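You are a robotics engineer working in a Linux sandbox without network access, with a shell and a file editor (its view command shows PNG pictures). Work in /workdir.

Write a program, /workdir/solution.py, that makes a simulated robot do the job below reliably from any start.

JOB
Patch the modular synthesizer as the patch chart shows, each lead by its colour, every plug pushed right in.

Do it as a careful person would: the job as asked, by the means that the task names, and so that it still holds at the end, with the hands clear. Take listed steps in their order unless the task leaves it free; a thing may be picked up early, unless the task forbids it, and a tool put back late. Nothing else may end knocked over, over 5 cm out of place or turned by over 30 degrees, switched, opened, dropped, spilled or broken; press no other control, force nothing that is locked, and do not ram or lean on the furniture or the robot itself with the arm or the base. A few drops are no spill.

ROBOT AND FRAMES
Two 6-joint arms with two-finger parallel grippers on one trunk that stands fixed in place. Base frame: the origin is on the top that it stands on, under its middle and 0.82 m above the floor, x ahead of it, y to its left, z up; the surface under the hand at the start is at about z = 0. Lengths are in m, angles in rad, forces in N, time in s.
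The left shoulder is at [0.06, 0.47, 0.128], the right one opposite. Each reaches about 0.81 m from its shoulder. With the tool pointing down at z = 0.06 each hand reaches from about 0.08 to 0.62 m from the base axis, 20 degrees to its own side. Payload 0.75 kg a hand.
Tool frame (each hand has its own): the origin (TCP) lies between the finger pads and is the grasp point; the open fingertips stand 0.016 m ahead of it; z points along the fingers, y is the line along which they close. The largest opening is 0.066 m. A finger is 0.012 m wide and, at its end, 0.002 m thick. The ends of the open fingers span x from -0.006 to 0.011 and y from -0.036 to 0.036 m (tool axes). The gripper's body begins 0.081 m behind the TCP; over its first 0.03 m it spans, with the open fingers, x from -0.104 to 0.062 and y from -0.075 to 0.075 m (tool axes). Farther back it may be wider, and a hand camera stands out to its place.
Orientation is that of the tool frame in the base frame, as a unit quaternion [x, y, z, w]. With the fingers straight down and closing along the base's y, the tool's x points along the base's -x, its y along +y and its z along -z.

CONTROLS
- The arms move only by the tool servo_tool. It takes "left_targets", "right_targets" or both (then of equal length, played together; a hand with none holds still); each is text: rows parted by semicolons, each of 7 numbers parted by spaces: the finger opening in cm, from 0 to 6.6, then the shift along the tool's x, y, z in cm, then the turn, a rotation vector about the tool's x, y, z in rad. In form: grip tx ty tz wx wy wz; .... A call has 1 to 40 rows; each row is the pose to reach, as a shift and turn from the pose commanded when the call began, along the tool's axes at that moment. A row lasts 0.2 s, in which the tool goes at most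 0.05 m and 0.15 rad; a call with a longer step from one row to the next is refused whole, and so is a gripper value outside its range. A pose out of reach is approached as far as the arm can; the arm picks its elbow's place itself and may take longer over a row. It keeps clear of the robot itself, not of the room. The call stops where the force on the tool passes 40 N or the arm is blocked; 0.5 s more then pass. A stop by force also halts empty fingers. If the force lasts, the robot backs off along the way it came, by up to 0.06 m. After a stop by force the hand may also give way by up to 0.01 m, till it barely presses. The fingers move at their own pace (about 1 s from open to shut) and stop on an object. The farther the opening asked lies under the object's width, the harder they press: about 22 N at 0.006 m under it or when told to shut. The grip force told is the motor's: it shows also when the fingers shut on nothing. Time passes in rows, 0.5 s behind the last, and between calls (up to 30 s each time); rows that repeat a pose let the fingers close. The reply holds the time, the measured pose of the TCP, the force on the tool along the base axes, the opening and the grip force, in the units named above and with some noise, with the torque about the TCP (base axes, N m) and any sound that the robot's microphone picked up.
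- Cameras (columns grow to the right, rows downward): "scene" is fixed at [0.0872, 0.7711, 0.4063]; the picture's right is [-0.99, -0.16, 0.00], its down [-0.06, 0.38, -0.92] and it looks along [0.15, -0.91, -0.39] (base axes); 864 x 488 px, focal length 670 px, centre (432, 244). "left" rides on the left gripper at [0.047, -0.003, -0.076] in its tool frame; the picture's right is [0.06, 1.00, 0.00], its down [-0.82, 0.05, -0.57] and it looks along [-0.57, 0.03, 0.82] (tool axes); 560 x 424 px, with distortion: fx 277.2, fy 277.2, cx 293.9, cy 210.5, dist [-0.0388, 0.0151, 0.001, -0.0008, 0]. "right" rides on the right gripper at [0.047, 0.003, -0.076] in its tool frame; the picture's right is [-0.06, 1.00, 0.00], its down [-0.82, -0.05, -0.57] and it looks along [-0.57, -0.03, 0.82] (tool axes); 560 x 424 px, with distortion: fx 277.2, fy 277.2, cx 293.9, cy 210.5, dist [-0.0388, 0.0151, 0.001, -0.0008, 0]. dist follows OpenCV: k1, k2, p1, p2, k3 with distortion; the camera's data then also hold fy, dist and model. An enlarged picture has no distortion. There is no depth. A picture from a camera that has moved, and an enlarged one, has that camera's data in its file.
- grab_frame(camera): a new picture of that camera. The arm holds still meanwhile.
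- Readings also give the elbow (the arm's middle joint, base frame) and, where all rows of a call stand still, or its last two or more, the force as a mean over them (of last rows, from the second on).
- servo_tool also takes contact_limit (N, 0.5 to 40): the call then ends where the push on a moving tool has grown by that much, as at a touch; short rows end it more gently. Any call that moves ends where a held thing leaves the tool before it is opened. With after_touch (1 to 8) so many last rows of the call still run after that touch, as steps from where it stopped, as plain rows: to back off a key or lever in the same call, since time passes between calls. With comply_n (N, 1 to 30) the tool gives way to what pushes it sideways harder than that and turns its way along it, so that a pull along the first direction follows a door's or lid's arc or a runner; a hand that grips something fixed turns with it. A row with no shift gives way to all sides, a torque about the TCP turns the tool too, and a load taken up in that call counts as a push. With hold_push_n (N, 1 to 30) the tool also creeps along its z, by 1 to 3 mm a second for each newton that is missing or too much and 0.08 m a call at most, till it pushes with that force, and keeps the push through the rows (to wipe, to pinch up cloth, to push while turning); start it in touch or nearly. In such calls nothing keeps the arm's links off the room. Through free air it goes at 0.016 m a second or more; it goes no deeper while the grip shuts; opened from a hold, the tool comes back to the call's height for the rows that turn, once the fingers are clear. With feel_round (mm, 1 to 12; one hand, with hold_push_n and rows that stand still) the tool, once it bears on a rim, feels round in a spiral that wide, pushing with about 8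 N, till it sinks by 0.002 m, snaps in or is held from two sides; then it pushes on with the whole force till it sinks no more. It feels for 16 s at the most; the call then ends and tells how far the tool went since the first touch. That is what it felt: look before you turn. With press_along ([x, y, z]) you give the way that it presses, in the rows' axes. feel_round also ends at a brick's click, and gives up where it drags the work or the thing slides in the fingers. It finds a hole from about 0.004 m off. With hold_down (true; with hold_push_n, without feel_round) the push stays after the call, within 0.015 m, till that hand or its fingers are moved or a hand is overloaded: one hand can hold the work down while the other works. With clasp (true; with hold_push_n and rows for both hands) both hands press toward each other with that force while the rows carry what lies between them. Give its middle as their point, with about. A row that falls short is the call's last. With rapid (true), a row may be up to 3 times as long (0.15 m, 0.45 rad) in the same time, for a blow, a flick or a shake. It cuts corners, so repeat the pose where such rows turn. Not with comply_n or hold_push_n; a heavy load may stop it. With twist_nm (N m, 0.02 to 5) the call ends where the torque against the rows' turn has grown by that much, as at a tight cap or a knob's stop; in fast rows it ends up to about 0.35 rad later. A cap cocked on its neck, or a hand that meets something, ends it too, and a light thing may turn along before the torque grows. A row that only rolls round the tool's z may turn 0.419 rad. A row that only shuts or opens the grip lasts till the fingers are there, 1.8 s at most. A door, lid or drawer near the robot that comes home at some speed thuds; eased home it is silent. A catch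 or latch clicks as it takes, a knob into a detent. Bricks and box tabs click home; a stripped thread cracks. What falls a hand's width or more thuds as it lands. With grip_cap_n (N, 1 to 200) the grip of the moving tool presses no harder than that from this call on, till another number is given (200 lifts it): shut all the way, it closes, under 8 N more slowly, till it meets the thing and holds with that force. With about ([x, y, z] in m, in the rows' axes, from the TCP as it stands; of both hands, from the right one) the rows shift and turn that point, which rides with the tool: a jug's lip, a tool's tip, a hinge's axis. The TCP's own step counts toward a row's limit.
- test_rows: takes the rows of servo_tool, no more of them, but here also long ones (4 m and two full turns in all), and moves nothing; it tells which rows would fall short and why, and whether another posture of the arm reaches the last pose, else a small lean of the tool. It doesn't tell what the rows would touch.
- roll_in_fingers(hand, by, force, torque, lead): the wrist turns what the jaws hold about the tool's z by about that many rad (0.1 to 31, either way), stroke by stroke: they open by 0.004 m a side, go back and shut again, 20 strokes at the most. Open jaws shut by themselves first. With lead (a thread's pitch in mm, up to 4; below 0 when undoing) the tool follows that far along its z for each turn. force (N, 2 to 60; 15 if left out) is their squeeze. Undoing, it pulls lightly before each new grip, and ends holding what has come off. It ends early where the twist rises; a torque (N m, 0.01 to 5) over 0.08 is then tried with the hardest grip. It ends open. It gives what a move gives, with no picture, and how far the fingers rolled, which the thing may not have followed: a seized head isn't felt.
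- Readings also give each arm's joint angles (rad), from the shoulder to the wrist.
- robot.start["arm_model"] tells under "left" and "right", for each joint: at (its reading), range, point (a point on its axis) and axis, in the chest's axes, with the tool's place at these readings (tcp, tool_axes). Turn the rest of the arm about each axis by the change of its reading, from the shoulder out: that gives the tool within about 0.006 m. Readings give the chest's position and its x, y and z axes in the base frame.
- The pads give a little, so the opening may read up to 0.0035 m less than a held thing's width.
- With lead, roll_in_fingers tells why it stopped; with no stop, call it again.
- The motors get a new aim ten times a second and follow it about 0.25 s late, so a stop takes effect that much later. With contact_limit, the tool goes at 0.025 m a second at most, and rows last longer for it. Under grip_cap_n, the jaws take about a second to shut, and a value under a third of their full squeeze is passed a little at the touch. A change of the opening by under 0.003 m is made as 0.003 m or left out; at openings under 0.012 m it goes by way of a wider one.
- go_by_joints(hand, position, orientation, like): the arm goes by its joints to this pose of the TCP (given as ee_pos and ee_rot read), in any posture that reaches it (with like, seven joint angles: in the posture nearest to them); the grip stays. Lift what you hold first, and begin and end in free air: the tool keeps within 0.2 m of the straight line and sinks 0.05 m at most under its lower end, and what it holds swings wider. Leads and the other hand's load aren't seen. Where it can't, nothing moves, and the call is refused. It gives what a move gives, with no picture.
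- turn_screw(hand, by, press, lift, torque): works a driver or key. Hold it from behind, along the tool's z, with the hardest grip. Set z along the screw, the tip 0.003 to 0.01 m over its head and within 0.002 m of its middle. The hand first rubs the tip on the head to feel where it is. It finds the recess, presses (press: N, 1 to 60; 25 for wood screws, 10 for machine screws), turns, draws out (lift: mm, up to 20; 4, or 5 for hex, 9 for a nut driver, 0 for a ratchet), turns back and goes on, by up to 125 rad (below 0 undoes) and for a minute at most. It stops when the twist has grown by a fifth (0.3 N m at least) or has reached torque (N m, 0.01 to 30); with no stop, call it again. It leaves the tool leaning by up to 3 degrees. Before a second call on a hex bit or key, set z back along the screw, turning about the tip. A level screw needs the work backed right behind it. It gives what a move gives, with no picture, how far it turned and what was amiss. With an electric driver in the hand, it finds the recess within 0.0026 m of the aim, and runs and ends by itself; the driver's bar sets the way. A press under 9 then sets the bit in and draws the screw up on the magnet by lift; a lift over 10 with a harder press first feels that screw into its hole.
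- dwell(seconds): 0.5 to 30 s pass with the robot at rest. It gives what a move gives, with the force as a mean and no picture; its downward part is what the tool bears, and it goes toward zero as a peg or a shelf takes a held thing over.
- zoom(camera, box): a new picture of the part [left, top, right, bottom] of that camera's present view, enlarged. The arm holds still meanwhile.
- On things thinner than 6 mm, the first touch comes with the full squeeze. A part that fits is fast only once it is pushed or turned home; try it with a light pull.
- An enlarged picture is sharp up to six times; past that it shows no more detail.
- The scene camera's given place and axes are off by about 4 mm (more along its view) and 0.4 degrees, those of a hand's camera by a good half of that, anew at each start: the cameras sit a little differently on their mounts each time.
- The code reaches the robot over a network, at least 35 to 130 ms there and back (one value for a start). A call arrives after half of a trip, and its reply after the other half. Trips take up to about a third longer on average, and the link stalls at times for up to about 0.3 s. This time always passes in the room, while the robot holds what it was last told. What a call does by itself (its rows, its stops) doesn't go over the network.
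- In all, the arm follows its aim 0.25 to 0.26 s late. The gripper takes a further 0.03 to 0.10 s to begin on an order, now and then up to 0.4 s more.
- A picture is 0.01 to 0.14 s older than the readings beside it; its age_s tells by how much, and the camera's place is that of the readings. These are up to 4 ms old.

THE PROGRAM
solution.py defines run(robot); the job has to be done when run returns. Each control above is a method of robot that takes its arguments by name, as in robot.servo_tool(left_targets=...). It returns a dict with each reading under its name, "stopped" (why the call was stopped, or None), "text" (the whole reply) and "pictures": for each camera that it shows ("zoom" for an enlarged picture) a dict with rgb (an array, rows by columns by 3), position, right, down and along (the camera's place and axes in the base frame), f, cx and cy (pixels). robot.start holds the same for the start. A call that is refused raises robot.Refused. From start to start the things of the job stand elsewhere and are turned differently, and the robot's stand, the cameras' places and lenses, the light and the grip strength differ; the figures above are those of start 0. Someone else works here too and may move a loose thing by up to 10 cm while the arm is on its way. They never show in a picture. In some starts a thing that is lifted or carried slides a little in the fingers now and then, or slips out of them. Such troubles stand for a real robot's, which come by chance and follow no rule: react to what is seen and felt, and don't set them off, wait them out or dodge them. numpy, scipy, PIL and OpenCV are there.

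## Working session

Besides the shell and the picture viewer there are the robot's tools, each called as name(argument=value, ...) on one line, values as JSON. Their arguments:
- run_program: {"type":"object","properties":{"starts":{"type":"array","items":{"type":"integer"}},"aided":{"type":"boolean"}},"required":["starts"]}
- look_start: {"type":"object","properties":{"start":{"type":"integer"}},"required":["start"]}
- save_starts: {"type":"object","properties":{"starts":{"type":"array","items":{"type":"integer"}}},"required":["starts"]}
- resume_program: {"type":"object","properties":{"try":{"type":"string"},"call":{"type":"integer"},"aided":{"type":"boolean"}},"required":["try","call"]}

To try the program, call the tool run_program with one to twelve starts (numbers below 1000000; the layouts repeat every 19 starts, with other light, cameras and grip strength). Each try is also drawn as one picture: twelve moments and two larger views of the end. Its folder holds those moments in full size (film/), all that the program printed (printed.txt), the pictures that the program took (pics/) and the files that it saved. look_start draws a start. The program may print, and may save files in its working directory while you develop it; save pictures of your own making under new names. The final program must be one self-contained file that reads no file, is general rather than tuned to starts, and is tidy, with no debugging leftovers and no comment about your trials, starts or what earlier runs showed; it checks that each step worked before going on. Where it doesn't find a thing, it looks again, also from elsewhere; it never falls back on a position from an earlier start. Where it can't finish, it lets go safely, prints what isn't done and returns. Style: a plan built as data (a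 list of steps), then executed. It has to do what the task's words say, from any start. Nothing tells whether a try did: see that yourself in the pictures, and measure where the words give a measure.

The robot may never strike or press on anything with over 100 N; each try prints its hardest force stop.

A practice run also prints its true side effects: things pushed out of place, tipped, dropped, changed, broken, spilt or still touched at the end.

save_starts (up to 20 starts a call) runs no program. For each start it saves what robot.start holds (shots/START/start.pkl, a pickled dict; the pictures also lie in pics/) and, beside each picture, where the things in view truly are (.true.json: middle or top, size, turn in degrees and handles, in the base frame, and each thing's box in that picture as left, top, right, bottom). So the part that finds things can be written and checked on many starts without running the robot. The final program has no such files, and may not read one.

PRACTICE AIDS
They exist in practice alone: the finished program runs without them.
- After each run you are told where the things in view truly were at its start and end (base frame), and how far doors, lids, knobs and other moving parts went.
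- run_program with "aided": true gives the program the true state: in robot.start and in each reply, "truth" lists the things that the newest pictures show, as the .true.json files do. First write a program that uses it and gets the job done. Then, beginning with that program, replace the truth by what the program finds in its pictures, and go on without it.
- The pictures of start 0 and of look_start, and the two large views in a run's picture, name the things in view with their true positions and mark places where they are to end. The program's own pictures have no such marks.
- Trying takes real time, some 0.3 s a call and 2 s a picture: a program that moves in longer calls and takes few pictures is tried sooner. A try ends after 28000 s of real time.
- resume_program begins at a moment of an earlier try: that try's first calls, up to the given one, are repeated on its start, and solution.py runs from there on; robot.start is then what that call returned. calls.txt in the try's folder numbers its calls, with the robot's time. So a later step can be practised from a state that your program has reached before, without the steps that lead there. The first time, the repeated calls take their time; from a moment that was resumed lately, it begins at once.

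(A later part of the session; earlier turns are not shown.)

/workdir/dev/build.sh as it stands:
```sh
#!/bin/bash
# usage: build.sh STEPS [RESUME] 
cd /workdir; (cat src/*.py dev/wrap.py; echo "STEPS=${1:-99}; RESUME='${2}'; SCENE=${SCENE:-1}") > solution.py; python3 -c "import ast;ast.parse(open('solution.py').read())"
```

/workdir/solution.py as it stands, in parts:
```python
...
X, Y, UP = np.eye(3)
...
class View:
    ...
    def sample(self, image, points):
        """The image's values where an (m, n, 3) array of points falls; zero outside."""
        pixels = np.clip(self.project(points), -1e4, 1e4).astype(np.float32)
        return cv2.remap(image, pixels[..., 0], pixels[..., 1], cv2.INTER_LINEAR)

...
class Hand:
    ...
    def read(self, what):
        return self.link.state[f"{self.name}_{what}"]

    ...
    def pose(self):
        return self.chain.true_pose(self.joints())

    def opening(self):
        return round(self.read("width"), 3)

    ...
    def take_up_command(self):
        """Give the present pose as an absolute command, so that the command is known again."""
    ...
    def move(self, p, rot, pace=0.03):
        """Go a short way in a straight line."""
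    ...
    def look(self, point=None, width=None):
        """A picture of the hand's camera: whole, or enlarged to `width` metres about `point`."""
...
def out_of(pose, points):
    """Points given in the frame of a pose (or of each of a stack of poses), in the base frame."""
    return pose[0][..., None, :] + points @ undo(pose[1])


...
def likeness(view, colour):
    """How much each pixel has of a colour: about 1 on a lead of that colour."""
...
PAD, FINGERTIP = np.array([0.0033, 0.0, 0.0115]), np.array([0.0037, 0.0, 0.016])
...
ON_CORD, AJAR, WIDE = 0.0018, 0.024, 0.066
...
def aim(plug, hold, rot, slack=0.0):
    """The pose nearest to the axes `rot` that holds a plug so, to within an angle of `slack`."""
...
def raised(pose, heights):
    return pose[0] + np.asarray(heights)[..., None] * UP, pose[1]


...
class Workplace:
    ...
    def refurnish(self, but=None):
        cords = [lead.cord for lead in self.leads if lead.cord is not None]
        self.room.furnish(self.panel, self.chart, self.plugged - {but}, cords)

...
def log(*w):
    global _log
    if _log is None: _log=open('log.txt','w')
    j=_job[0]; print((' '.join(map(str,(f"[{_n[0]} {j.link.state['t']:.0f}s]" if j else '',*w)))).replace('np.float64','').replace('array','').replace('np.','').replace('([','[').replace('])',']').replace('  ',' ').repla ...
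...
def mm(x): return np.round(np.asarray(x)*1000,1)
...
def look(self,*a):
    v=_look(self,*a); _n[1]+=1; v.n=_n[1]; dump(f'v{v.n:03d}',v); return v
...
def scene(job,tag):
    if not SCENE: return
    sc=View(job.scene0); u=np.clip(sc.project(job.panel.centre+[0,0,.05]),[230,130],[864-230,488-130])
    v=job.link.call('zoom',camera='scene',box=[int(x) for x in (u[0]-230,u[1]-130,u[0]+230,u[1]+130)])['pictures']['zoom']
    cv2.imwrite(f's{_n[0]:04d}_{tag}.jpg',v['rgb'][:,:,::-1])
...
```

```bash
cd /workdir && cat src/c_solids.py src/d_plug.py src/d_plug2.py; cat dev/lib.py; cat dev/sv.py; ls runs/030_start8 | tail -30
```

```text
# ---------------------------------------------------------------- keeping clear

def box(x, y, z):
    return np.array(list(itertools.product(x, y, z)))


class Body:
    """A few convex parts, each given by its corners."""

    def __init__(self, parts, fine=0.012):
        planes = [np.unique(ConvexHull(corners).equations.round(7), axis=0) for corners in parts]
        self.planes, self.firsts = np.vstack(planes), np.cumsum([0] + [len(p) for p in planes[:-1]])
        self.points = np.vstack([np.linspace(a, b, int(norm(a - b) / fine) + 2)
                                 for corners, faces in zip(parts, planes)
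                                 for a, b in itertools.combinations(corners, 2)
                                 if np.sum(np.abs(np.c_[[a, b], [1, 1]] @ faces.T).max(0) < 1e-6) >= 2])

    def heights(self, points):
        return points @ self.planes[:, :3].T + self.planes[:, 3]

    def distance(self, points):
        """At least how far each point lies outside."""
        return np.maximum.reduceat(self.heights(points), self.firsts, axis=-1).min(-1)

    def blocks(self, starts, ends):
        """Whether each line from a start to an end passes through a part."""
        a, b = self.heights(starts), self.heights(ends)
        share = a / np.where(a == b, 1e-12, a - b)
        enter = np.maximum.reduceat(np.where(a > 0, np.where(b > 0, 2.0, share), 0.0), self.firsts, axis=-1)
        leave = np.minimum.reduceat(np.where(b > 0, share, 1.0), self.firsts, axis=-1)
        return np.any(enter < leave, axis=-1)

    def gap(self, pose, other, other_pose=(np.zeros(3), np.eye(3))):
        return np.minimum(other.distance(into(other_pose, out_of(pose, self.points))).min(-1),
                          self.distance(into(pose, out_of(other_pose, other.points))).min(-1))


def out_of(pose, points):
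    """Points given in the frame of a pose (or of each of a stack of poses), in the base frame."""
    return pose[0][..., None, :] + points @ undo(pose[1])


def into(pose, points):
    return (points - pose[0][..., None, :]) @ pose[1]


def finger_parts(opening, side):
    tip = np.vstack([box((-0.0015, 0.009), (0, 0.002), (0.016,)), box((-0.024, 0.02), (0.005, 0.024), (-0.03,))])
    root = box((-0.03, 0.031), (0.005, 0.029), (-0.074, -0.03))
    return [(part + [0, opening / 2, 0]) * [1, side, 1] for part in (tip, root)]


@functools.lru_cache(None)
def gripper(opening):
    """A hand in its tool frame: fingers, rail, the two camera housings and the wrist."""
    return Body(finger_parts(opening, 1) + finger_parts(opening, -1) + [
        box((-0.028, 0.024), (-0.076, 0.076), (-0.1, -0.074)), box((0.02, 0.063), (-0.014, 0.014), (-0.096, -0.072)),
        box((-0.118, -0.03), (-0.023, 0.023), (-0.14, -0.094)), box((-0.04, 0.04), (-0.04, 0.04), (-0.23, -0.1))])


# ---------------------------------------------------------------- seeing plugs

# A plug's pose is a pair: the middle of its shoulder, where the pin leaves the barrel, and the
# way its pin points.
PIN, BARREL, RELIEF, PIN_RADIUS, BARREL_RADIUS = 0.0137, 0.024, 0.0095, 0.00175, 0.005
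FLANK = np.r_[np.c_[np.linspace(0.001, 0.022, 15), np.full(15, BARREL_RADIUS)],
              np.c_[np.linspace(0.0255, 0.0325, 6), np.linspace(0.0037, 0.0029, 6)]]
RIMS = [(0.0, BARREL_RADIUS, (0.1, 0.3, 0.45, 0.55, 0.65, 0.75, 0.85), 1),
        (BARREL, 0.0047, (0.9,), -1), (BARREL + RELIEF, 0.0028, (0.8,), -1)]


def middle_of(plug):
    return plug[0] - plug[1] * BARREL / 2


def to_world(pose, plug):
    return pose[0] + apply(pose[1], plug[0]), apply(pose[1], plug[1])


def to_tool(pose, plug):
    return (plug[0] - pose[0]) @ pose[1], plug[1] @ pose[1]


def chroma(rgb, white):
    """Colours as complex numbers: the angle is the hue and the length the saturation."""
    balanced = rgb / white * white.mean()
    arrow = balanced @ np.exp(2j * np.pi * np.arange(3) / 3)
    top = balanced.max(-1)
    return arrow / (np.abs(arrow) + 1e-6) * (top - balanced.min(-1)) / (top + 4)


def is_warm(colour):
    """Whether a colour is among the reds and yellows, whose hues lie close together."""
    return -0.3 < np.angle(colour) < 1.2


def likeness(view, colour):
    """How much each pixel has of a colour: about 1 on a lead of that colour."""
    if not hasattr(view, "chroma"):
        smooth = cv2.GaussianBlur(view.rgb.astype(np.float32), (0, 0), 0.8)
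        view.chroma, view.light = chroma(smooth, view.white), (smooth / view.white).max(2).astype(np.float32)
    ratio = view.chroma / colour
    tolerance = 0.2 if is_warm(colour) else 0.4 + 1.5 * beyond(0.35, view.light)
    return (np.minimum(np.abs(ratio), 1.1) * np.exp(-(np.angle(ratio) / tolerance) ** 4)).astype(np.float32)


def outline(plug, eye, flanks=FLANK, rims=RIMS):
    """Points on the outline of a plug as seen from `eye`, and the outward ways."""
    shoulder, axis = plug
    sight = unit(shoulder - eye)
    side, ahead, slant = unit(np.cross(axis, sight)), unit(axis - (axis @ sight) * sight), axis @ sight
    bulge = np.cross(side, axis) * np.sign(np.cross(side, axis) @ ahead + 1e-9)
    points = [shoulder - flanks[:, :1] * axis + sign * flanks[:, 1:] * side for sign in (1, -1)]
    ways = [np.tile(sign * side, (len(flanks), 1)) for sign in (1, -1)]
    for back, radius, sines, sign in rims:
        sin = np.r_[sines, np.negative(sines)][:, None]
        cos = sign * np.sqrt(1 - sin ** 2)
        points.append(shoulder - back * axis + radius * (sin * side + cos * bulge))
        ways.append(sin * abs(slant) * side + cos * ahead)
    points, ways = np.vstack(points), np.vstack(ways)
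    rays = unit(points - eye)
    return points, unit(ways - np.sum(ways * rays, 1, keepdims=True) * rays)


def pin_outline(plug, eye):
    """The same for the pin, as far as the barrel doesn't hide it."""
    slant = min(plug[1] @ unit(plug[0] - eye), 0.87)
    first = 0.001 + BARREL_RADIUS * max(slant, 0.0) / np.sqrt(1 - slant ** 2)
    flanks = np.c_[-np.linspace(first, PIN - 0.002, 9), np.full(9, PIN_RADIUS)]
    return outline(plug, eye, flanks, [(-PIN, 0.0008, (0.1, 0.3, 0.5), 1)])


def in_sight(view, points):
    """Which points lie in the picture and behind no part of either hand."""
    back = unit(view.place - points)
    seen = view.shows(view.project(points), 2)
    for pose, opening in view.hands:
        seen &= ~gripper(opening).blocks(into(pose, points + 0.001 * back), into(pose, view.place - 0.025 * back))
    return seen


def edges(view, image, points, ways, reach, either=False):
    """How far outward of each point the image falls off (or changes `either` way), and how clearly."""
    if len(points) == 0:
        return np.zeros(0), np.zeros(0)
    steps = np.linspace(-reach, reach, 41)
    profile = ndimage.gaussian_filter1d(view.sample(image, points[:, None] + steps[:, None] * ways[:, None]), 1.5, axis=1)
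    slope = np.gradient(profile, axis=1)
    fall = np.abs(slope) if either else np.maximum(-slope, 0)
    peak = np.argmax((np.sqrt(fall) if either else fall) * np.exp(-(steps / reach) ** 2), axis=1)
    near = np.abs(steps - steps[peak, None]) <= max(reach / 4, 0.0003)
    return (fall * near) @ steps / (np.sum(fall * near, 1) + 1e-9), np.abs(np.sum(slope * near, 1))


def fit_plug(views, colour, guess, doubt=(0.004, 0.004, 0.15), reach=0.003, pin=False):
    """Fit a plug's outline to the views, from a guess whose place, height and way are off by about `doubt`.

    Returns the pose as the first view places it and, for each view, the shares of the outline in
    sight that were found: of the coloured part, of its rims and, if asked for, of the pin.  The
    other cameras may be a little out of place.
    """
    count, size = len(views), 6 + 4 * len(views)
    parts = [(i, outline, likeness(view, colour)) for i, view in enumerate(views)]
    if pin:
        parts += [(i, pin_outline, 4 * np.log(cv2.GaussianBlur(view.grey(), (0, 0), 1.0) + 10)) for i, view in enumerate(views)]
    plug, slack = guess, np.zeros((count, 4))
    spread = np.r_[np.repeat(doubt, (2, 1, 3)), [1e-5, 1e-5, 1e-5, 0.0002], np.tile([0.0004, 0.0004, 0.0004, 0.0002], count - 1)]
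    for reach in (reach, reach, 0.6 * reach, 0.0012, 0.0008, 0.0008):
        centre, rows, found = middle_of(plug), [], []
        for k, (i, shape, image) in enumerate(parts):
            points, ways = shape(plug, views[i].place)
            seen = in_sight(views[i], points)
            if shape is pin_outline:
                seen &= views[i].sample(np.abs(views[i].chroma), (points + 0.001 * ways)[None])[0] < 0.4
            points, ways = points[seen], ways[seen]
            rows.append(np.zeros((len(points), size)))
            rows[-1][:, :6] = np.c_[ways, np.cross(points - centre, ways)]
            rows[-1][:, 6 + 4 * i:10 + 4 * i] = np.c_[ways, np.full(len(ways), shape is outline)]
            miss, clarity = edges(views[i], image, points + slack[i, :3], ways, reach, shape is pin_outline)
            found.append([miss + ways @ slack[i, :3], clarity, np.full(len(ways), k), np.flatnonzero(seen) >= 2 * len(FLANK)])
        rows, (misses, clarity, part, on_rim) = np.vstack(rows), np.hstack(found)
        back = np.r_[middle_of(guess) - centre, np.cross(plug[1], guess[1]), np.zeros(size - 6)]
        weight = clear = (clarity > 0.2) * 1.0
        for scale in (reach / 2, reach / 4, reach / 6):
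            info = rows.T @ (rows * weight[:, None]) / scale ** 2 + np.diag(spread ** -2.0)
            x = np.linalg.solve(info, rows.T @ (misses * weight) / scale ** 2 + back / spread ** 2)
            weight = clear / (1 + ((rows @ x - misses) / scale) ** 2) ** 2
        axis, slack = turn(x[3:6]) @ plug[1], x[6:].reshape(-1, 4)
        plug = centre + x[:3] + axis * BARREL / 2, axis
    good = clear * (np.abs(rows @ x - misses) < 0.0003)

    def shares(first, among, least):
        return np.array([good[among & (part == k)].sum() / max(np.sum(among & (part == k)), least)
                         for k in range(first, first + count)])

    return plug, (shares(0, True, 20), shares(0, on_rim > 0, 10), shares(count, True, 20))


# Places on and beside a plug, as (behind the shoulder, aside), and what their colour counts for it.
PATTERN = np.array([(0.001 * back, 0.001 * side, weight) for backs, sides, weight in (
    ((2, 7, 12, 17, 22), (-3.3, 3.3), 0.07), ((12, 27, 31, 36), (0,), 0.075),
    ((2, 7, 12, 17, 22), (-7.5, 7.5), -0.06), ((29, 34), (-5.8, 5.8), -0.06), ((-5, -9), (-2.5, 0, 2.5), -0.07))
    for back in backs for side in sides])


def plug_scores(views, images, middles, axes):
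    """How well the two best views show plugs at these poses: up to 1."""
    scores = []
    for view, image in zip(views, images):
        sides = unit(np.cross(axes, middles - view.place))
        points = (middles[:, None] + (BARREL / 2 - PATTERN[:, :1]) * axes[:, None] + PATTERN[:, 1:2] * sides[:, None])
        scores.append(view.sample(image, points) @ PATTERN[:, 2])
    second, first = np.sort(scores, 0)[-2:]
    return 0.7 * second + 0.3 * first


def search_plugs(views, colour, near, within, least=0.7):
    """The poses at which two or more views show a plug of this colour near a point, best first."""
    rng, images, found = np.random.default_rng(0), [likeness(view, colour) for view in views], []
    ways = unit(rng.normal(size=(150, 3)) * [1, 1, 0.7])
    for view, image in zip(views, images):
        radius = BARREL_RADIUS * view.focal[0] / norm(near - view.place)
        thick = cv2.GaussianBlur(image, (0, 0), 0.9 * radius)
        peaks = np.argwhere((thick == ndimage.maximum_filter(thick, int(3 * radius) + 1)) & (thick > 0.36))
        for v, u in sorted(peaks, key=lambda peak: -thick[tuple(peak)])[:6]:
            line = view.place + np.arange(0.06, 0.6, 0.003)[:, None] * view.rays([[u, v]])
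            line = line[(line[:, 2] > 0.002) & (norm(line - near) < within)]
            if len(line):
                line = line[np.sort([w.sample(i, line[None])[0] for w, i in zip(views, images)], 0)[-2] > 0.3][:200]
            if len(line) == 0:
                continue
            middles, axes = np.repeat(line, len(ways), 0), np.tile(ways, (len(line), 1))
            for size in (1.0, 0.6, 0.35, 0.2, 0.0):
                scores = plug_scores(views, images, middles, axes)
                best = np.repeat(np.argsort(-scores)[:20], 40)
                middles = middles[best] + size * rng.normal(0, 0.003, (len(best), 3))
                axes = unit(axes[best] + size * rng.normal(0, 0.25, (len(best), 3)))
            found.append((scores.max(), (middles[0] + axes[0] * BARREL / 2, axes[0])))
    plugs = []
    for score, plug in sorted(found, key=lambda item: -item[0]):
        if score > least and all(norm(middle_of(plug) - middle_of(other)) > 0.011 for other in plugs):
            plugs.append(plug)
    return plugs


def measure_plug(views, colour, guess):
    """The exact pose of a plug that is about at `guess`; None if the views don't show one there."""
    def refined(start):
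        plug, shares = fit_plug(views, colour, fit_plug(views, colour, start, reach=0.004)[0])
        return plug, np.sort(shares[0])[-2:]

    plug, found = refined(guess)
    if found[0] < 0.55:
        for other, shares in map(refined, search_plugs(views, colour, middle_of(guess), 0.03, 0.55)[:2]):
            if shares[0] > 0.5 and shares.sum() > max(found.sum() + 0.2, 1.25):
                plug, found = other, shares
    return plug if found[0] > 0.25 and found[1] > 0.5 else None


def measure_pin(views, colour, guess):
    """The exact pose of a held plug whose pin stands out against the panel, and whether it is sure.

    The first view is the holder's own, which leaves the plug's distance and slant in doubt.
    """
    sight, tip = unit(guess[0] - views[0].place), guess[0] + PIN * guess[1]
    side, fits = unit(np.cross(guess[1], sight)), []
    for depth, tilt in itertools.product((0.0, -0.002, 0.002), (0.0, -0.1, 0.1)):
        axis = spin(side, tilt) @ guess[1]
        fits.append(fit_plug(views, colour, (tip + depth * sight - PIN * axis, axis), (0.003, 0.003, 0.1), 0.0015, pin=True))
    plug, (barrel, _, pin) = max(fits, key=lambda fit: np.sum(fit[1][0] + fit[1][2]))
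    return plug, np.sum((pin > 0.65) & (barrel > 0.4)) >= 2


def measure_seat(views, colour, place):
    """How far a plug stands out of the jack at `place`; None if no view shows that.

    Only views from the side count, and only if they show the rim, which a cord under it would hide.
    """
    heights = []
    for view in views:
        fits = [fit_plug([view], colour, (place + z * UP, -UP), (0.0002, 0.003, 0.02), 0.0015)
                for z in np.arange(0, 0.014, 0.0025) if unit(view.place - place)[2] < 0.92]
        plug, (whole, rims, _) = max(fits, key=lambda fit: fit[1][0] + fit[1][1], default=(None, (0, 0, 0)))
        if whole > 0.5 and rims > 0.7:
            heights.append(plug[0][2] - place[2])
    return max(np.mean(heights), max(heights) - 0.001) if heights else None


# ---------------------------------------------------------------- seeing cords

# A cord is a row of points, STEP apart, from the top of one plug to that of the other.
CORD, STEP = 0.3, 0.006


def top_of(plug, further=0.0):
    return plug[0] - plug[1] * (BARREL + RELIEF + further)


def arch(plug, other):
    """A guess at the cord between two plugs."""
    s = np.linspace(0, 1, round(CORD / STEP) + 1)[:, None]
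    for reach in np.arange(0.02, 0.25, 0.01):
        cord = ((1 - s) ** 3 * top_of(plug) + 3 * (1 - s) ** 2 * s * top_of(plug, reach)
                + 3 * (1 - s) * s ** 2 * top_of(other, reach) + s ** 3 * top_of(other))
        if norm(np.diff(cord, axis=0)).sum() > CORD - 0.01:
            break
    return cord


def tint(rgb):
    return rgb @ np.exp(2j * np.pi * np.arange(3) / 3) / (rgb.max(-1) + 0.04)


def strands(view, colour):
    """The log odds, for each pixel, that a cord of this colour lies there over the pixels around it."""
    if not hasattr(view, "ground"):
        view.tint = tint(cv2.GaussianBlur(view.rgb.astype(np.float32), (0, 0), 0.7) / view.white)
        view.ground = tint(cv2.medianBlur(view.rgb, 25) / view.white)
        pixels = np.mgrid[2:view.size[0]:4, 2:view.size[1]:4].T
        free = in_sight(view, view.place + 0.3 * view.rays(pixels)).reshape(pixels.shape[:2])
        view.free = cv2.resize(free.astype(np.float32), view.rgb.shape[1::-1]) > 0.9
    share = (view.tint - view.ground) / (0.8 * colour - view.ground + 1e-6)
    tolerance = 0.33 if is_warm(colour) else 0.6
    share = np.clip(share.real, 0, 1) * np.exp(-(np.angle(share) / tolerance) ** 4) * (np.abs(colour - view.ground) > 0.2)
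    covered = 0.12 * (np.abs(view.tint - view.ground) > 0.3)
    return (view.free * np.log((0.1 + cv2.GaussianBlur(np.maximum(share, covered), (0, 0), 1.0)) / 0.4)).astype(np.float32)


def trace_cord(views, colour, plug, other=None, length=CORD):
    """Follow a cord from a plug, up to the other one if that is known.

    Returns the cord, and how well the views bear it out: above 0 if at all.
    """
    rng, images, count = np.random.default_rng(0), [strands(view, colour) for view in views], round(length / STEP)
    paths, ways, scores = top_of(plug)[None, None], -plug[1][None], np.zeros(1)
    for i in range(count):
        parents = np.repeat(np.arange(len(paths)), 16000 // len(paths))
        turned = unit(ways[parents] + rng.normal(0, 0.3, (len(parents), 3)) * rng.uniform(0.4, 1.5, (len(parents), 1)))
        points = paths[parents, -1] + STEP * turned
        gains = sum(view.sample(image, points[None])[0] for view, image in zip(views, images)) / len(views)
        totals = scores[parents] + gains - 1.5 * (1 - dot(turned, ways[parents])) - 300 * beyond(0.0, points[:, 2])
        if other is not None:
            left = STEP * (count - 1 - i)
            totals -= 100 * beyond(norm(points - top_of(other, min(left, 0.01))), beyond(left, 0.01) + 0.004)
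        order = np.argsort(-totals)
        cells = np.floor(np.c_[points / 0.005, turned / 0.6][order]) @ 200.0 ** np.arange(6)
        keep = order[np.sort(np.unique(cells, return_index=True)[1])[:1000]]
        paths, ways = np.concatenate([paths[parents[keep]], points[keep, None]], 1), turned[keep]
        scores = totals[keep] - 0.8 * np.any(norm(paths[:, :-4] - paths[:, -1:]) < 0.0045, axis=1)
    return paths[np.argmax(scores)], scores.max() / count
import glob,os
for _f in sorted(glob.glob('/workdir/src/*.py')): exec(open(_f).read().replace('__name__','"x"'))
exec(open('/workdir/dev/pre.py').read())
say=print
def mm(x): return np.round(np.asarray(x)*1000,1)
def desc(h): return f"{mm(h[0])}{np.round(np.degrees([np.arctan2(h[1][0],h[1][2]),h[1][1]]))}"
def lastrun(): return sorted(glob.glob('/workdir/runs/0*'))[-1]
def rect(v,o,ea,eb,ra,rb,step,tick):
    a=np.arange(ra[0],ra[1],step); b=np.arange(rb[0],rb[1],step)
    im=v.sample(v.rgb,o+a[None,:,None]*ea+b[:,None,None]*eb)[:,:,::-1].copy()
    im=(255*(im/255.)**.6).astype(np.uint8); ov=im.copy()
    for k in range(int(np.ceil(ra[0]/tick)),int(ra[1]/tick)+1):
        x=int(round((k*tick-ra[0])/step)); cv2.line(ov,(x,0),(x,len(b)),(0,255,255) if k==0 else (255,255,0),1); cv2.putText(im,f'{k*tick*1000:.0f}',(x+1,12),0,.35,(0,0,255),1)
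    for k in range(int(np.ceil(rb[0]/tick)),int(rb[1]/tick)+1):
        y=int(round((k*tick-rb[0])/step)); cv2.line(ov,(0,y),(len(a),y),(0,255,255) if k==0 else (255,255,0),1); cv2.putText(im,f'{k*tick*1000:.0f}',(1,y-1),0,.35,(0,0,255),1)
    return cv2.addWeighted(im,.75,ov,.25,0)
def tile(ims,cols,name='/workdir/tmp/m.png'):
    h=max(i.shape[0] for i in ims); w=max(i.shape[1] for i in ims)
    ims=[np.pad(i,((0,h-i.shape[0]+2),(0,w-i.shape[1]+2),(0,0))) for i in ims]
    ims+=[np.zeros_like(ims[0])]*(-len(ims)%cols)
    cv2.imwrite(name,np.vstack([np.hstack(ims[i:i+cols]) for i in range(0,len(ims),cols)]))
def draw_plug(v,plug,im=None,col=(0,255,255)):
    im=(255*(v.rgb[:,:,::-1]/255.)**.7).astype(np.uint8) if im is None else im
    pts,w=outline(plug,v.place); seen=in_sight(v,pts)
    for u,s in zip(v.project(pts),seen): cv2.circle(im,tuple((u*16).astype(int)),20,col if s else (0,0,255),-1,cv2.LINE_AA,4)
    a,b=v.project(np.array([plug[0],plug[0]+PIN*plug[1]])); cv2.line(im,tuple((a*16).astype(int)),tuple((b*16).astype(int)),(0,255,0),1,cv2.LINE_AA,4)
    return im
def white_of(v,P):
    px=[v.sample(v.rgb.astype(np.float32),(P.jack(k)+np.array([[[0,.012,0],[0,-.012,0]]])))[0] for k in P.rings(v)]
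    return np.median(np.vstack(px),0)

def undump(name):
    v=View.__new__(View); v.__dict__.update(pickle.load(open(name,'rb')))
    if v.rgb.ndim<3: v.rgb=cv2.imdecode(v.rgb,1)[:,:,::-1].copy()
    return v
def V(run,n): return undump(glob.glob(f'/workdir/runs/{run}*/v{n:03d}.pkl')[0])
def offline(run,k):
    src=''.join(open(f).read() for f in sorted(glob.glob('/workdir/src/*.py')))
    d,hs,ls,pl,n,_=pickle.load(open(glob.glob(f'/workdir/runs/{run}*/state{k:02d}.pkl')[0],'rb'))
    class R: pass
    r=R(); r.start=d['start0']; job=Job(r); job.__dict__.update(d); job.panel=Panel(*job.panel)
    for h,x in zip(job.hands,hs): h.chain.errors=x.pop('errors'); h.__dict__.update(x)
    job.leads=[Lead(l['colour'],*l['jacks']) for l in ls]
    for a,l in zip(job.leads,ls): a.__dict__.update(l)
    if pl is not None: job.plugged=set(pl)
    if 'readings' in d: job.link.state=d['readings']
    job.refurnish(); return job
def draw_cords(v,im):
    for name,c in getattr(v,'cords',{}).items():
        col=cv2.cvtColor(np.uint8([[[HUES[name]/2,255,150]]]),cv2.COLOR_HSV2BGR)[0,0].tolist()
        for u in v.project(c[::2]): cv2.circle(im,tuple((u*16).astype(int)),26,(255,255,255),-1,cv2.LINE_AA,4); cv2.circle(im,tuple((u*16).astype(int)),16,col,-1,cv2.LINE_AA,4)
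    return im
exec(open('/workdir/dev/lib.py').read())
run=sys.argv[1]; cols=int(sys.argv[2]); w=int(sys.argv[3]); ims=[]
for a in sys.argv[4:]:
    if a[0]=='s':
        for f in sorted(glob.glob(f'/workdir/runs/{run}*/{a}*.jpg')):
            im=cv2.imread(f); im=(255*(im/255.)**.75).astype(np.uint8); im=cv2.resize(im,(w,im.shape[0]*w//im.shape[1]),interpolation=cv2.INTER_AREA); cv2.putText(im,os.path.basename(f)[:-4],(3,14),0,.5,(255,255,255),1); ims.append(im)
        continue
    lo,_,hi=a.partition('-')
    for n in range(int(lo),int(hi or lo)+1):
        v=V(run,n); im=draw_plug(v,v.fit) if getattr(v,'fit',None) is not None else (255*(v.rgb[:,:,::-1]/255.)**.75).astype(np.uint8)
        im=draw_cords(v,im.copy()); im=cv2.resize(im,(w,im.shape[0]*w//im.shape[1]),interpolation=cv2.INTER_AREA); cv2.putText(im,f'{n} {v.handname}',(3,14),0,.5,(255,255,255),1); ims.append(im)
tile(ims,cols)
v084.pkl
v085.pkl
v086.pkl
v087.pkl
v088.pkl
v089.pkl
v090.pkl
v091.pkl
v092.pkl
v093.pkl
v094.pkl
v095.pkl
v096.pkl
v097.pkl
v098.pkl
v099.pkl
v100.pkl
v101.pkl
v102.pkl
v103.pkl
v104.pkl
v105.pkl
v106.pkl
v107.pkl
v108.pkl
v109.pkl
v110.pkl
v111.pkl
v112.pkl
v113.pkl
```

```bash
cd /workdir && ls runs/030_start8/s0* | head -80; grep -n "dress\|pull_cord\|cord width\|cord end\|REPLY\|SAY" runs/030_start8/log.txt | cut -c1-220; ls runs/030_start8/pics | tail -50 | head -30
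```

```text
runs/030_start8/s0094_pick_up.jpg
runs/030_start8/s0115_hand_over.jpg
runs/030_start8/s0150_set_plug.jpg
runs/030_start8/s0212_draw_out.jpg
runs/030_start8/s0249_pick_up.jpg
runs/030_start8/s0269_hand_over.jpg
runs/030_start8/s0323_set_plug.jpg
runs/030_start8/s0390_pick_up.jpg
runs/030_start8/s0411_hand_over.jpg
runs/030_start8/s0432_hand_over.jpg
runs/030_start8/s0467_set_plug.jpg
runs/030_start8/s0489_pull_cord.jpg
47:[212 326s] SAY press_again did not work out: the blue plug jams in jack (1,2)
123:[479 761s] dress blue
124:[484 773s]  cord width right 0.003 5.9 [ 251.9 -133.3  84.7] [-0.11 0.63 -0.77]
125:[487 780s]  cord end (0.003,5.2)
126:[488 784s]  pull_cord [405.5 -66.2 89.5]
128:[490 786s] REPLY stopped in row 5 (right hand): the arm was blocked; the commanded pose is now the measured one ['stops so far: 1','stopped in row 5 (right hand): the arm was blocked; the commanded pose is now the me
129:[491 786s] SAY survey did not work out: the right hand was stopped: stopped in row 5 (right hand): the arm was blocked; the commanded pose is now the measured one
515_zoom.json
515_zoom.png
516_zoom.json
516_zoom.png
517_zoom.json
517_zoom.png
523_left.json
523_left.png
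527_right.json
527_right.png
530_right.json
530_right.png
540_zoom.json
540_zoom.png
547_zoom.json
547_zoom.png
551_zoom.json
551_zoom.png
555_zoom.json
555_zoom.png
560_zoom.json
560_zoom.png
564_zoom.json
564_zoom.png
568_zoom.json
568_zoom.png
572_zoom.json
572_zoom.png
576_zoom.json
576_zoom.png
```

```bash
cd /workdir && for r in runs/02[579]_start* runs/026*; do echo $r $(grep -c "\] dress" $r/log.txt) $(grep -c "pull_free" $r/log.txt) $(grep -c SAY $r/log.txt); grep "cord width\|cord end" $r/log.txt | cut -c1-120; done
```

```text
runs/025_start24 5 0 2
[267 428s]  cord width left 0.0022 [224.2 73.5 122.5] [-0.02 -0.59 -0.8 ]
[651 1034s]  cord width right 0.0018 [ 274. -108.9 131. ] [ 0.32 0.24 -0.92]
[874 1408s]  cord width right 0.0019 [384.1 -23.9 179.4] [-0.  0.26 -0.97]
[1098 1789s]  cord width right 0.0017 [ 359.7 -112.3 163. ] [-0.08 0.4 -0.91]
[1120 1828s]  cord width left 0.0019 [397.8 -4. 154.9] [ 0.  -0.26 -0.97]
runs/025_start26 4 0 5
[265 435s]  cord width right 0.0015 [259.1 -66.9 75.7] [ 0.16 0.33 -0.93]
[509 854s]  cord width right 0.0013 [ 318.1 -101.7 204. ] [ 0.26 0.08 -0.96]
[836 1404s]  cord width left 0.0012 [362.5 -77.1 175.2] [ 0.04 -0.47 -0.88]
[1399 2346s]  cord width right 0.0015 [ 334.6 -227.3 206.7] [-0.11 0.03 -0.99]
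runs/027_start22 4 1 5
[786 1286s]  cord width right 0.0017 [ 274. -106.6 209.2] [ 0.13 0.01 -0.99]
[961 1585s]  cord width right 0.0013 [ 392.2 -103.5  74.4] [-0.23 -0.09 -0.97]
[1102 1812s]  cord width right 0.0016 [355. -56.3 174.1] [ 0.02 0.01 -1. ]
[1369 2216s]  cord width right 0.0017 [ 248.4 -209.8 191.8] [-0.11 0.37 -0.92]
[1394 2266s]  cord width left 0.0014 [360. -54.4 158.1] [ 0.01 -0.32 -0.95]
runs/027_start25 2 0 6
[289 453s]  cord width left 0.0014 [420.7 86.8 163.2] [ 0.33 -0.23 -0.92]
[1265 2005s]  cord width right 0.0011 [ 350.3 -153.9 139.6] [-0. 0. -1.]
runs/027_start30 9 0 12
[911 1599s]  cord width right 0.0013 [ 279.3 -229.3 124.9] [-0.11 0.04 -0.99]
[1143 1996s]  cord width right 0.0013 [ 242.4 -170.4 192. ] [ 0.03 0.14 -0.99]
[1163 2040s]  cord width right 0.0013 [ 378.9 -160.  173.5] [-0.25 0.14 -0.96]
[1470 2567s]  cord width right 0.001 [ 310.3 -275.9 177.5] [-0.26 0.35 -0.9 ]
[1497 2628s]  cord width right 0.0013 [ 383.7 -160.6 168.8] [-0.29 0.15 -0.94]
[1522 2685s]  cord width right 0.0013 [422.3 -80.3 167.6] [ 0.09 0.17 -0.98]
[1768 3089s]  cord width right 0.0013 [ 372.5 -159.7 177.4] [-0.03 0.04 -1. ]
[1787 3129s]  cord width right 0.0019 [ 382.1 -253.1 116.2] [-0.48 0.47 -0.74]
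[1814 3190s]  cord width right 0.001 [ 404.1 -213.  158.1] [ 0.01 0.03 -1. ]
runs/027_start31 2 0 9
[1012 1631s]  cord width right 0.001 [305.3 -24.8 185.3] [-0.18 0.34 -0.92]
[1531 2420s]  cord width right 0.0014 [ 257.8 -170.9 130.2] [-0.1  0.63 -0.77]
runs/029_start13 5 4 10
[462 780s]  cord width left 0.0026 15.7 [394.9 26. 179.3] [-0.02 -0.27 -0.96]
[464 785s]  cord end (0.003,16.0)
[728 1212s]  cord width right 0.003 3.6 [376.8 -79. 101.8] [-0.2  0.14 -0.97]
[1063 1864s]  cord width right 0.003 3.5 [369.5 -76.1 117.2] [-0.06 -0.04 -1. ]
[1292 2223s]  cord width right 0.002 17.0 [ 349.4 -130.5 189.7] [-0.2  0.1 -0.97]
[1294 2229s]  cord end (0.002,17.6)
runs/029_start14 1 0 2
[863 1389s]  cord width right 0.0031 3.9 [283.2 -59.2 97.5] [ 0.22 0.34 -0.92]
[866 1396s]  cord end (0.0031,3.7)
runs/029_start8 2 0 0
[466 738s]  cord width right 0.0022 10.9 [355.2 -50.5 209.8] [-0.14 0.42 -0.9 ]
[468 744s]  cord end (0.0026,10.6)
[1186 1921s]  cord width right 0.003 2.6 [ 344.5 -180.5 182.3] [ 0.2  0.54 -0.81]
[1188 1926s]  cord end (0.003,3.1)
runs/029_start9 6 1 3
[254 384s]  cord width left 0.0022 17.7 [312.2 52.3 220.8] [ 0.18 -0.11 -0.98]
[256 390s]  cord end (0.0022,17.2)
[794 1339s]  cord width right 0.0025 11.3 [208.3 -81.1 155.4] [ 0.04 0.26 -0.97]
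[797 1346s]  cord end (0.0025,10.7)
[820 1391s]  cord width left 0.0031 7.5 [365.3 60.6 159.7] [ 0.21 0.07 -0.98]
[822 1395s]  cord end (0.0031,3.8)
[1028 1710s]  cord width right 0.0019 15.0 [343.1 -0.6 160.1] [-0.18 0.33 -0.93]
[1030 1716s]  cord end (0.0019,14.6)
[1290 2145s]  cord width right 0.0031 3.6 [338.9  9. 162.2] [-0.22 0.35 -0.91]
[1292 2150s]  cord end (0.0031,4.4)
[1316 2193s]  cord width right 0.0031 3.9 [ 341.3 -114.7 158.1] [-0.24 0.1 -0.97]
[1318 2197s]  cord end (0.0031,3.9)
runs/026_start26 4 1 4
[786 1306s]  cord width right 0.0008 [402.9 -93.1 159.8] [ 0.48 0.04 -0.88]
[808 1356s]  cord width right 0.0016 [ 388.2 -148.9  95.9] [-0.52 0.73 -0.45]
[1000 1714s]  cord width right 0.0013 [ 415.4 -123.1 111.8] [-0.03 -0.18 -0.98]
[1135 1930s]  cord width right 0.0012 [ 397.4 -232.1 157. ] [-0.21 -0.04 -0.98]
[1393 2342s]  cord width right 0.0016 [ 294.4 -249.4 201.7] [ 0.06 -0.14 -0.99]
```

```bash
cd /workdir && python3 dev/sv.py 030_start8 2 700 s0467 s0489; sed -n 118,135p runs/030_start8/log.txt | cut -c1-250; sed -n 480,495p runs/030_start8/calls.txt | cut -c1-200
```

```text
[461 729s]  seat blue [89,90] -0.2
[466 733s]  seat blue [91,92] -0.2
[467 733s] survey
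[479 761s]  place_panel (True,[321.2,-98.8,-20.3])
[479 761s]  trace blue [93,94,95] 2 0.33 zmax 109.0 mid [ 266. -129.  51.]
[479 761s] dress blue
[484 773s]  cord width right 0.003 5.9 [ 251.9 -133.3  84.7] [-0.11 0.63 -0.77]
[487 780s]  cord end (0.003,5.2)
[488 784s]  pull_cord [405.5 -66.2 89.5]
[489 784s] survey
[490 786s] REPLY stopped in row 5 (right hand): the arm was blocked; the commanded pose is now the measured one ['stops so far: 1','stopped in row 5 (right hand): the arm was blocked; the commanded pose is now the measured one']
[491 786s] SAY survey did not work out: the right hand was stopped: stopped in row 5 (right hand): the arm was blocked; the commanded pose is now the measured one
[491 786s] inspect
[499 804s]  seat blue [96,97] None
[503 814s]  seat blue [96,97,98] None
[508 827s]  seat blue [96,97,98,99] None
[508 827s] examine blue (1,2)
[515 840s]  seat blue [100,101] None
480 767.5 s servo_tool
481 769.4 s servo_tool
482 770.2 s servo_tool
483 771.8 s servo_tool
484 773.0 s servo_tool
485 777.8 s servo_tool
486 779.0 s servo_tool
487 780.4 s servo_tool
488 783.9 s servo_tool
489 784.0 s zoom
490 785.7 s servo_tool
491 786.5 s go_by_joints
492 791.7 s servo_tool
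493 793.6 s servo_tool
494 794.4 s servo_tool
495 794.5 s zoom
```

View /workdir/tmp/m.png

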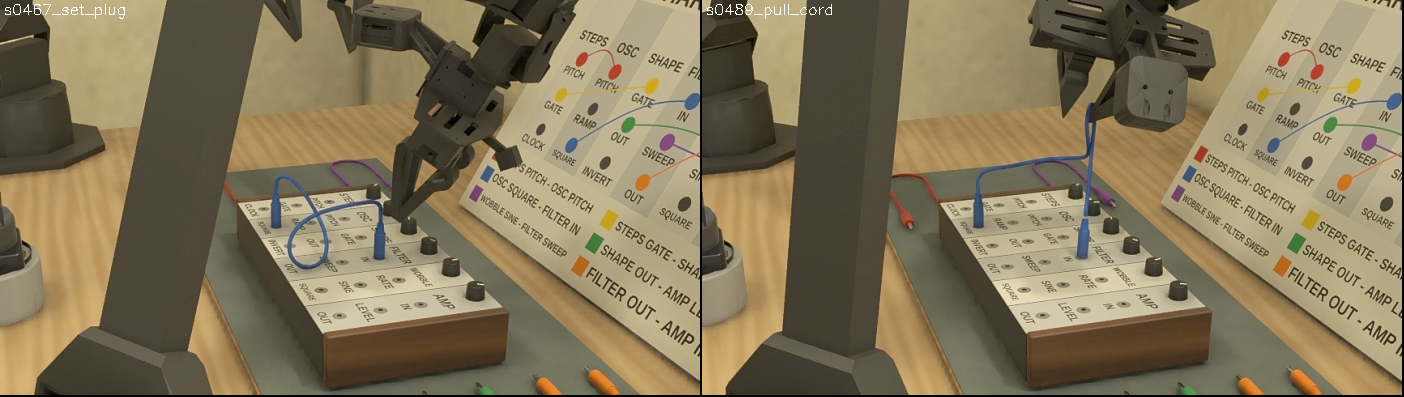

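```bash
cd /workdir && cat dev/ed.py && dev/build.sh 99 /workdir/runs/029_start8/state00.pkl && cat >> solution.py <<'EOF'

def spine(hand, colour):
    view = hand.look()
    z = np.linspace(0.008, -0.045, 28)
    out = []
    for side in (1, -1):
        pts = np.c_[np.interp(z, (-0.03, 0.016), (-0.002, 0.0037)), side * (hand.opening() / 2 + np.interp(z, (-0.03, 0.016), (0.0145, 0.001))), z]
        out.append(view.sample(likeness(view, colour), out_of((view.tcp, view.tool_axes), pts)[None])[0])
    log('spine', view.n, np.round(out, 1).tolist())
    return np.max(out)

def experiment(job):
    _n[:] = [0, 0]
    hand = job.hands[1]; lead = [l for l in job.leads if l.name == 'blue'][0]
    job.plugged = {(1, 2), (3, 0)}; job.refurnish()
    hand.grip = AJAR; job.hands[0].take_up_command(); hand.take_up_command()
    log(mm(hand.pose()[0]), np.round(hand.pose()[1], 2).tolist(), hand.read('contact_force'))
    spine(hand, lead.colour); scene(job, 'a')
    anchor = np.array([0.3025, -0.0745, 0.088])
    p, rot = hand.pose()
    down = aim((anchor + 0.05 * UP, -UP), (PAD, UP), rot)
    hand.move(*down, pace=0.015)
    log(mm(hand.pose()[0]), np.round(hand.pose()[1], 2).tolist(), hand.read('contact_force'))
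    spine(hand, lead.colour); scene(job, 'b')
    hand.move(*raised(down, 0.04), pace=0.015)
    spine(hand, lead.colour); scene(job, 'c')
    hand.move(*raised(down, 0.08), pace=0.015)
    log(mm(hand.pose()[0]), hand.read('contact_force'))
    spine(hand, lead.colour); scene(job, 'd')
EOF
```

```text
A,B,C,D,E_,F,G=['/workdir/src/'+n for n in ('a_base.py','b_panel.py','c_solids.py','d_plug.py','e_chart.py','f_room.py','g_job.py')]
W='/workdir/dev/wrap.py'
def sub(f,a,b):
    s=open(f).read(); assert s.count(a)==1,(f,a,s.count(a)); open(f,'w').write(s.replace(a,b))
def cut(f,a,b,new):
    """replace from the start of a up to the start of b"""
    s=open(f).read(); assert s.count(a)==1,(f,a,s.count(a)); i=s.index(a); j=s.index(b,i+1) if b else len(s); open(f,'w').write(s[:i]+new+s[j:])
```

resume_program(try="runs/030_start8", call=488)

```text
start 8: the program ran to its end; ended at 791 s after 9 calls; force stops 0; side effects: sy blue lead is still touched; picture: runs/031_start8/film.png
truly, at the start (base frame, m): red patch lead middle [0.253, 0.202, 0.01]; red plug middle [0.228, 0.109, 0.013], turned 91.0 degrees; yellow patch lead middle [0.236, -0.394, 0.01]; yellow plug middle [0.217, -0.3, 0.013], turned 108.0 degrees; yellow plug middle [0.261, -0.301, 0.013], turned 128.0 degrees; blue patch lead middle [0.345, 0.199, 0.01]; blue plug middle [0.32, 0.106, 0.013], turned 148.0 degrees; blue plug middle [0.364, 0.105, 0.013], turned 43.0 degrees; green patch lead middle [0.328, -0.397, 0.01]; green plug middle [0.309, -0.303, 0.013], turned 91.0 degrees; green plug middle [0.353, -0.304, 0.013], turned 101.0 degrees; purple patch lead middle [0.437, 0.197, 0.01]; purple plug middle [0.412, 0.104, 0.013], turned 95.0 degrees; purple plug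 middle [0.456, 0.102, 0.013], turned 136.0 degrees; orange patch lead middle [0.42, -0.4, 0.01]; orange plug middle [0.401, -0.305, 0.013], turned 106.0 degrees
truly, at the end (base frame, m): red patch lead middle [0.253, 0.202, 0.01]; red plug middle [0.228, 0.109, 0.013], turned 87.0 degrees; red plug middle [0.272, 0.108, 0.013], turned 77.0 degrees; yellow patch lead middle [0.236, -0.394, 0.01]; yellow plug middle [0.217, -0.3, 0.013], turned 33.0 degrees; yellow plug middle [0.261, -0.301, 0.013], turned 47.0 degrees; blue patch lead middle [0.319, -0.074, 0.119]; blue plug middle [0.269, -0.025, 0.064], turned 132.0 degrees; blue plug middle [0.336, -0.122, 0.065], turned -30.0 degrees; green patch lead middle [0.328, -0.397, 0.01]; green plug middle [0.309, -0.303, 0.013], turned 32.0 degrees; green plug middle [0.353, -0.304, 0.013], turned 37.0 degrees; purple patch lead middle [0.437, 0.197, 0.01]; purple plug middle [0.412, 0.104, 0.013], turned 71.0 degrees; purple plug middle [0.456, 0.102, 0.013], turned 147.0 degrees; orange patch lead middle [0.42, -0.4, 0.01]
obals(): return experiment(job)
                                         ~~~~~~~~~~^^^^^
  File "solution.py", line 2468, in experiment
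    hand.move(*raised(down, 0.04), pace=0.015)
    ~~~~~~~~~^^^^^^^^^^^^^^^^^^^^^^^^^^^^^^^^^
  File "solution.py", line 377, in move
    self.follow(path, pace)
    ~~~~~~~~~~~^^^^^^^^^^^^
  File "solution.py", line 344, in follow
    self.servo(poses[i:i + 21])
    ~~~~~~~~~~^^^^^^^^^^^^^^^^^
  File "solution.py", line 313, in servo
    raise Trouble(f"the {self.name} hand was stopped: {stopped}")
<run_path>.Trouble: the right hand was stopped: out of reach
```

```bash
cd /workdir && cut -c1-420 runs/031_start8/log.txt; python3 dev/sv.py 031_start8 2 640 s0 1-2
```

```text
[2 786s] [350. -82.8 173. ] [[0.22,0.96,-0.15],[0.83,-0.11,0.55],[0.52,-0.24,-0.82]] [-1.8,-2.7,-1.1]
[3 786s] spine 1 [[0.0,0.0,0.0,0.0,0.0,0.0,0.0,0.0,0.0,0.0,0.0,0.0,0.0,0.0,0.0,0.0,0.0,0.0,0.0,0.0,0.0,0.0,0.0,0.0,0.0,0.0,0.0,0.0],[0.0,0.0,0.0,0.0,0.0,0.0,0.0,0.0,0.0,0.0,0.0,0.0,0.0,0.0,0.0,0.0,0.0,0.0,0.0,0.0,0.0,0.0,0.0,0.0,0.0,0.0,0.0,0.0]]
[5 788s] [303. -77.2 145. ] [[0.18,0.98,0.0],[0.98,-0.18,-0.01],[-0.01,0.0,-1.0]] [-3.9,-7.4,-2.0]
[6 788s] spine 2 [[0.0,0.0,0.0,0.0,0.0,0.0,0.0,0.0,0.0,0.0,0.0,0.0,0.0,0.0,0.0,0.0,0.0,0.0,0.0,0.0,0.0,0.0,0.0,0.0,0.0,0.0,0.0,0.0],[0.0,0.0,0.0,0.0,0.0,0.0,0.0,0.0,0.0,0.0,0.0,0.0,0.0,0.0,0.0,0.0,0.0,0.0,0.0,0.0,0.0,0.0,0.0,0.0,0.0,0.0,0.0,0.0]]
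[8 790s] REPLY None ['right hand out of reach,approached as far as the arm can: row 3 (row 3: the arm would meet the other arm; short by 0.01 m and 0.0 rad)']
[9 791s] Traceback (most recent call last):
 File "solution.py",line 2435,in run
  if 'experiment' in globals(): return experiment(job)
                     ~~~~~~~~~~^^^^^
 File "solution.py",line 2468,in experiment
  hand.move(*raised(down,0.04),pace=0.015)
  ~~~~~~~~~^^^^^^^^^^^^^^^^^^^^^^^^^^^^^^^^^
 File "solution.py",line 377,in move
  self.follow(path,pace)
  ~~~~~~~~~~~^^^^^^^^^^^^
 File "solution.py",line 344,in follow
  self.servo(poses[i:i + 21]
  ~~~~~~~~~~^^^^^^^^^^^^^^^^^
 File "solution.py",line 313,in servo
  raise Trouble(f"the {self.name} hand was stopped: {stopped}")
<run_path>.Trouble: the right hand was stopped: out of reach
```

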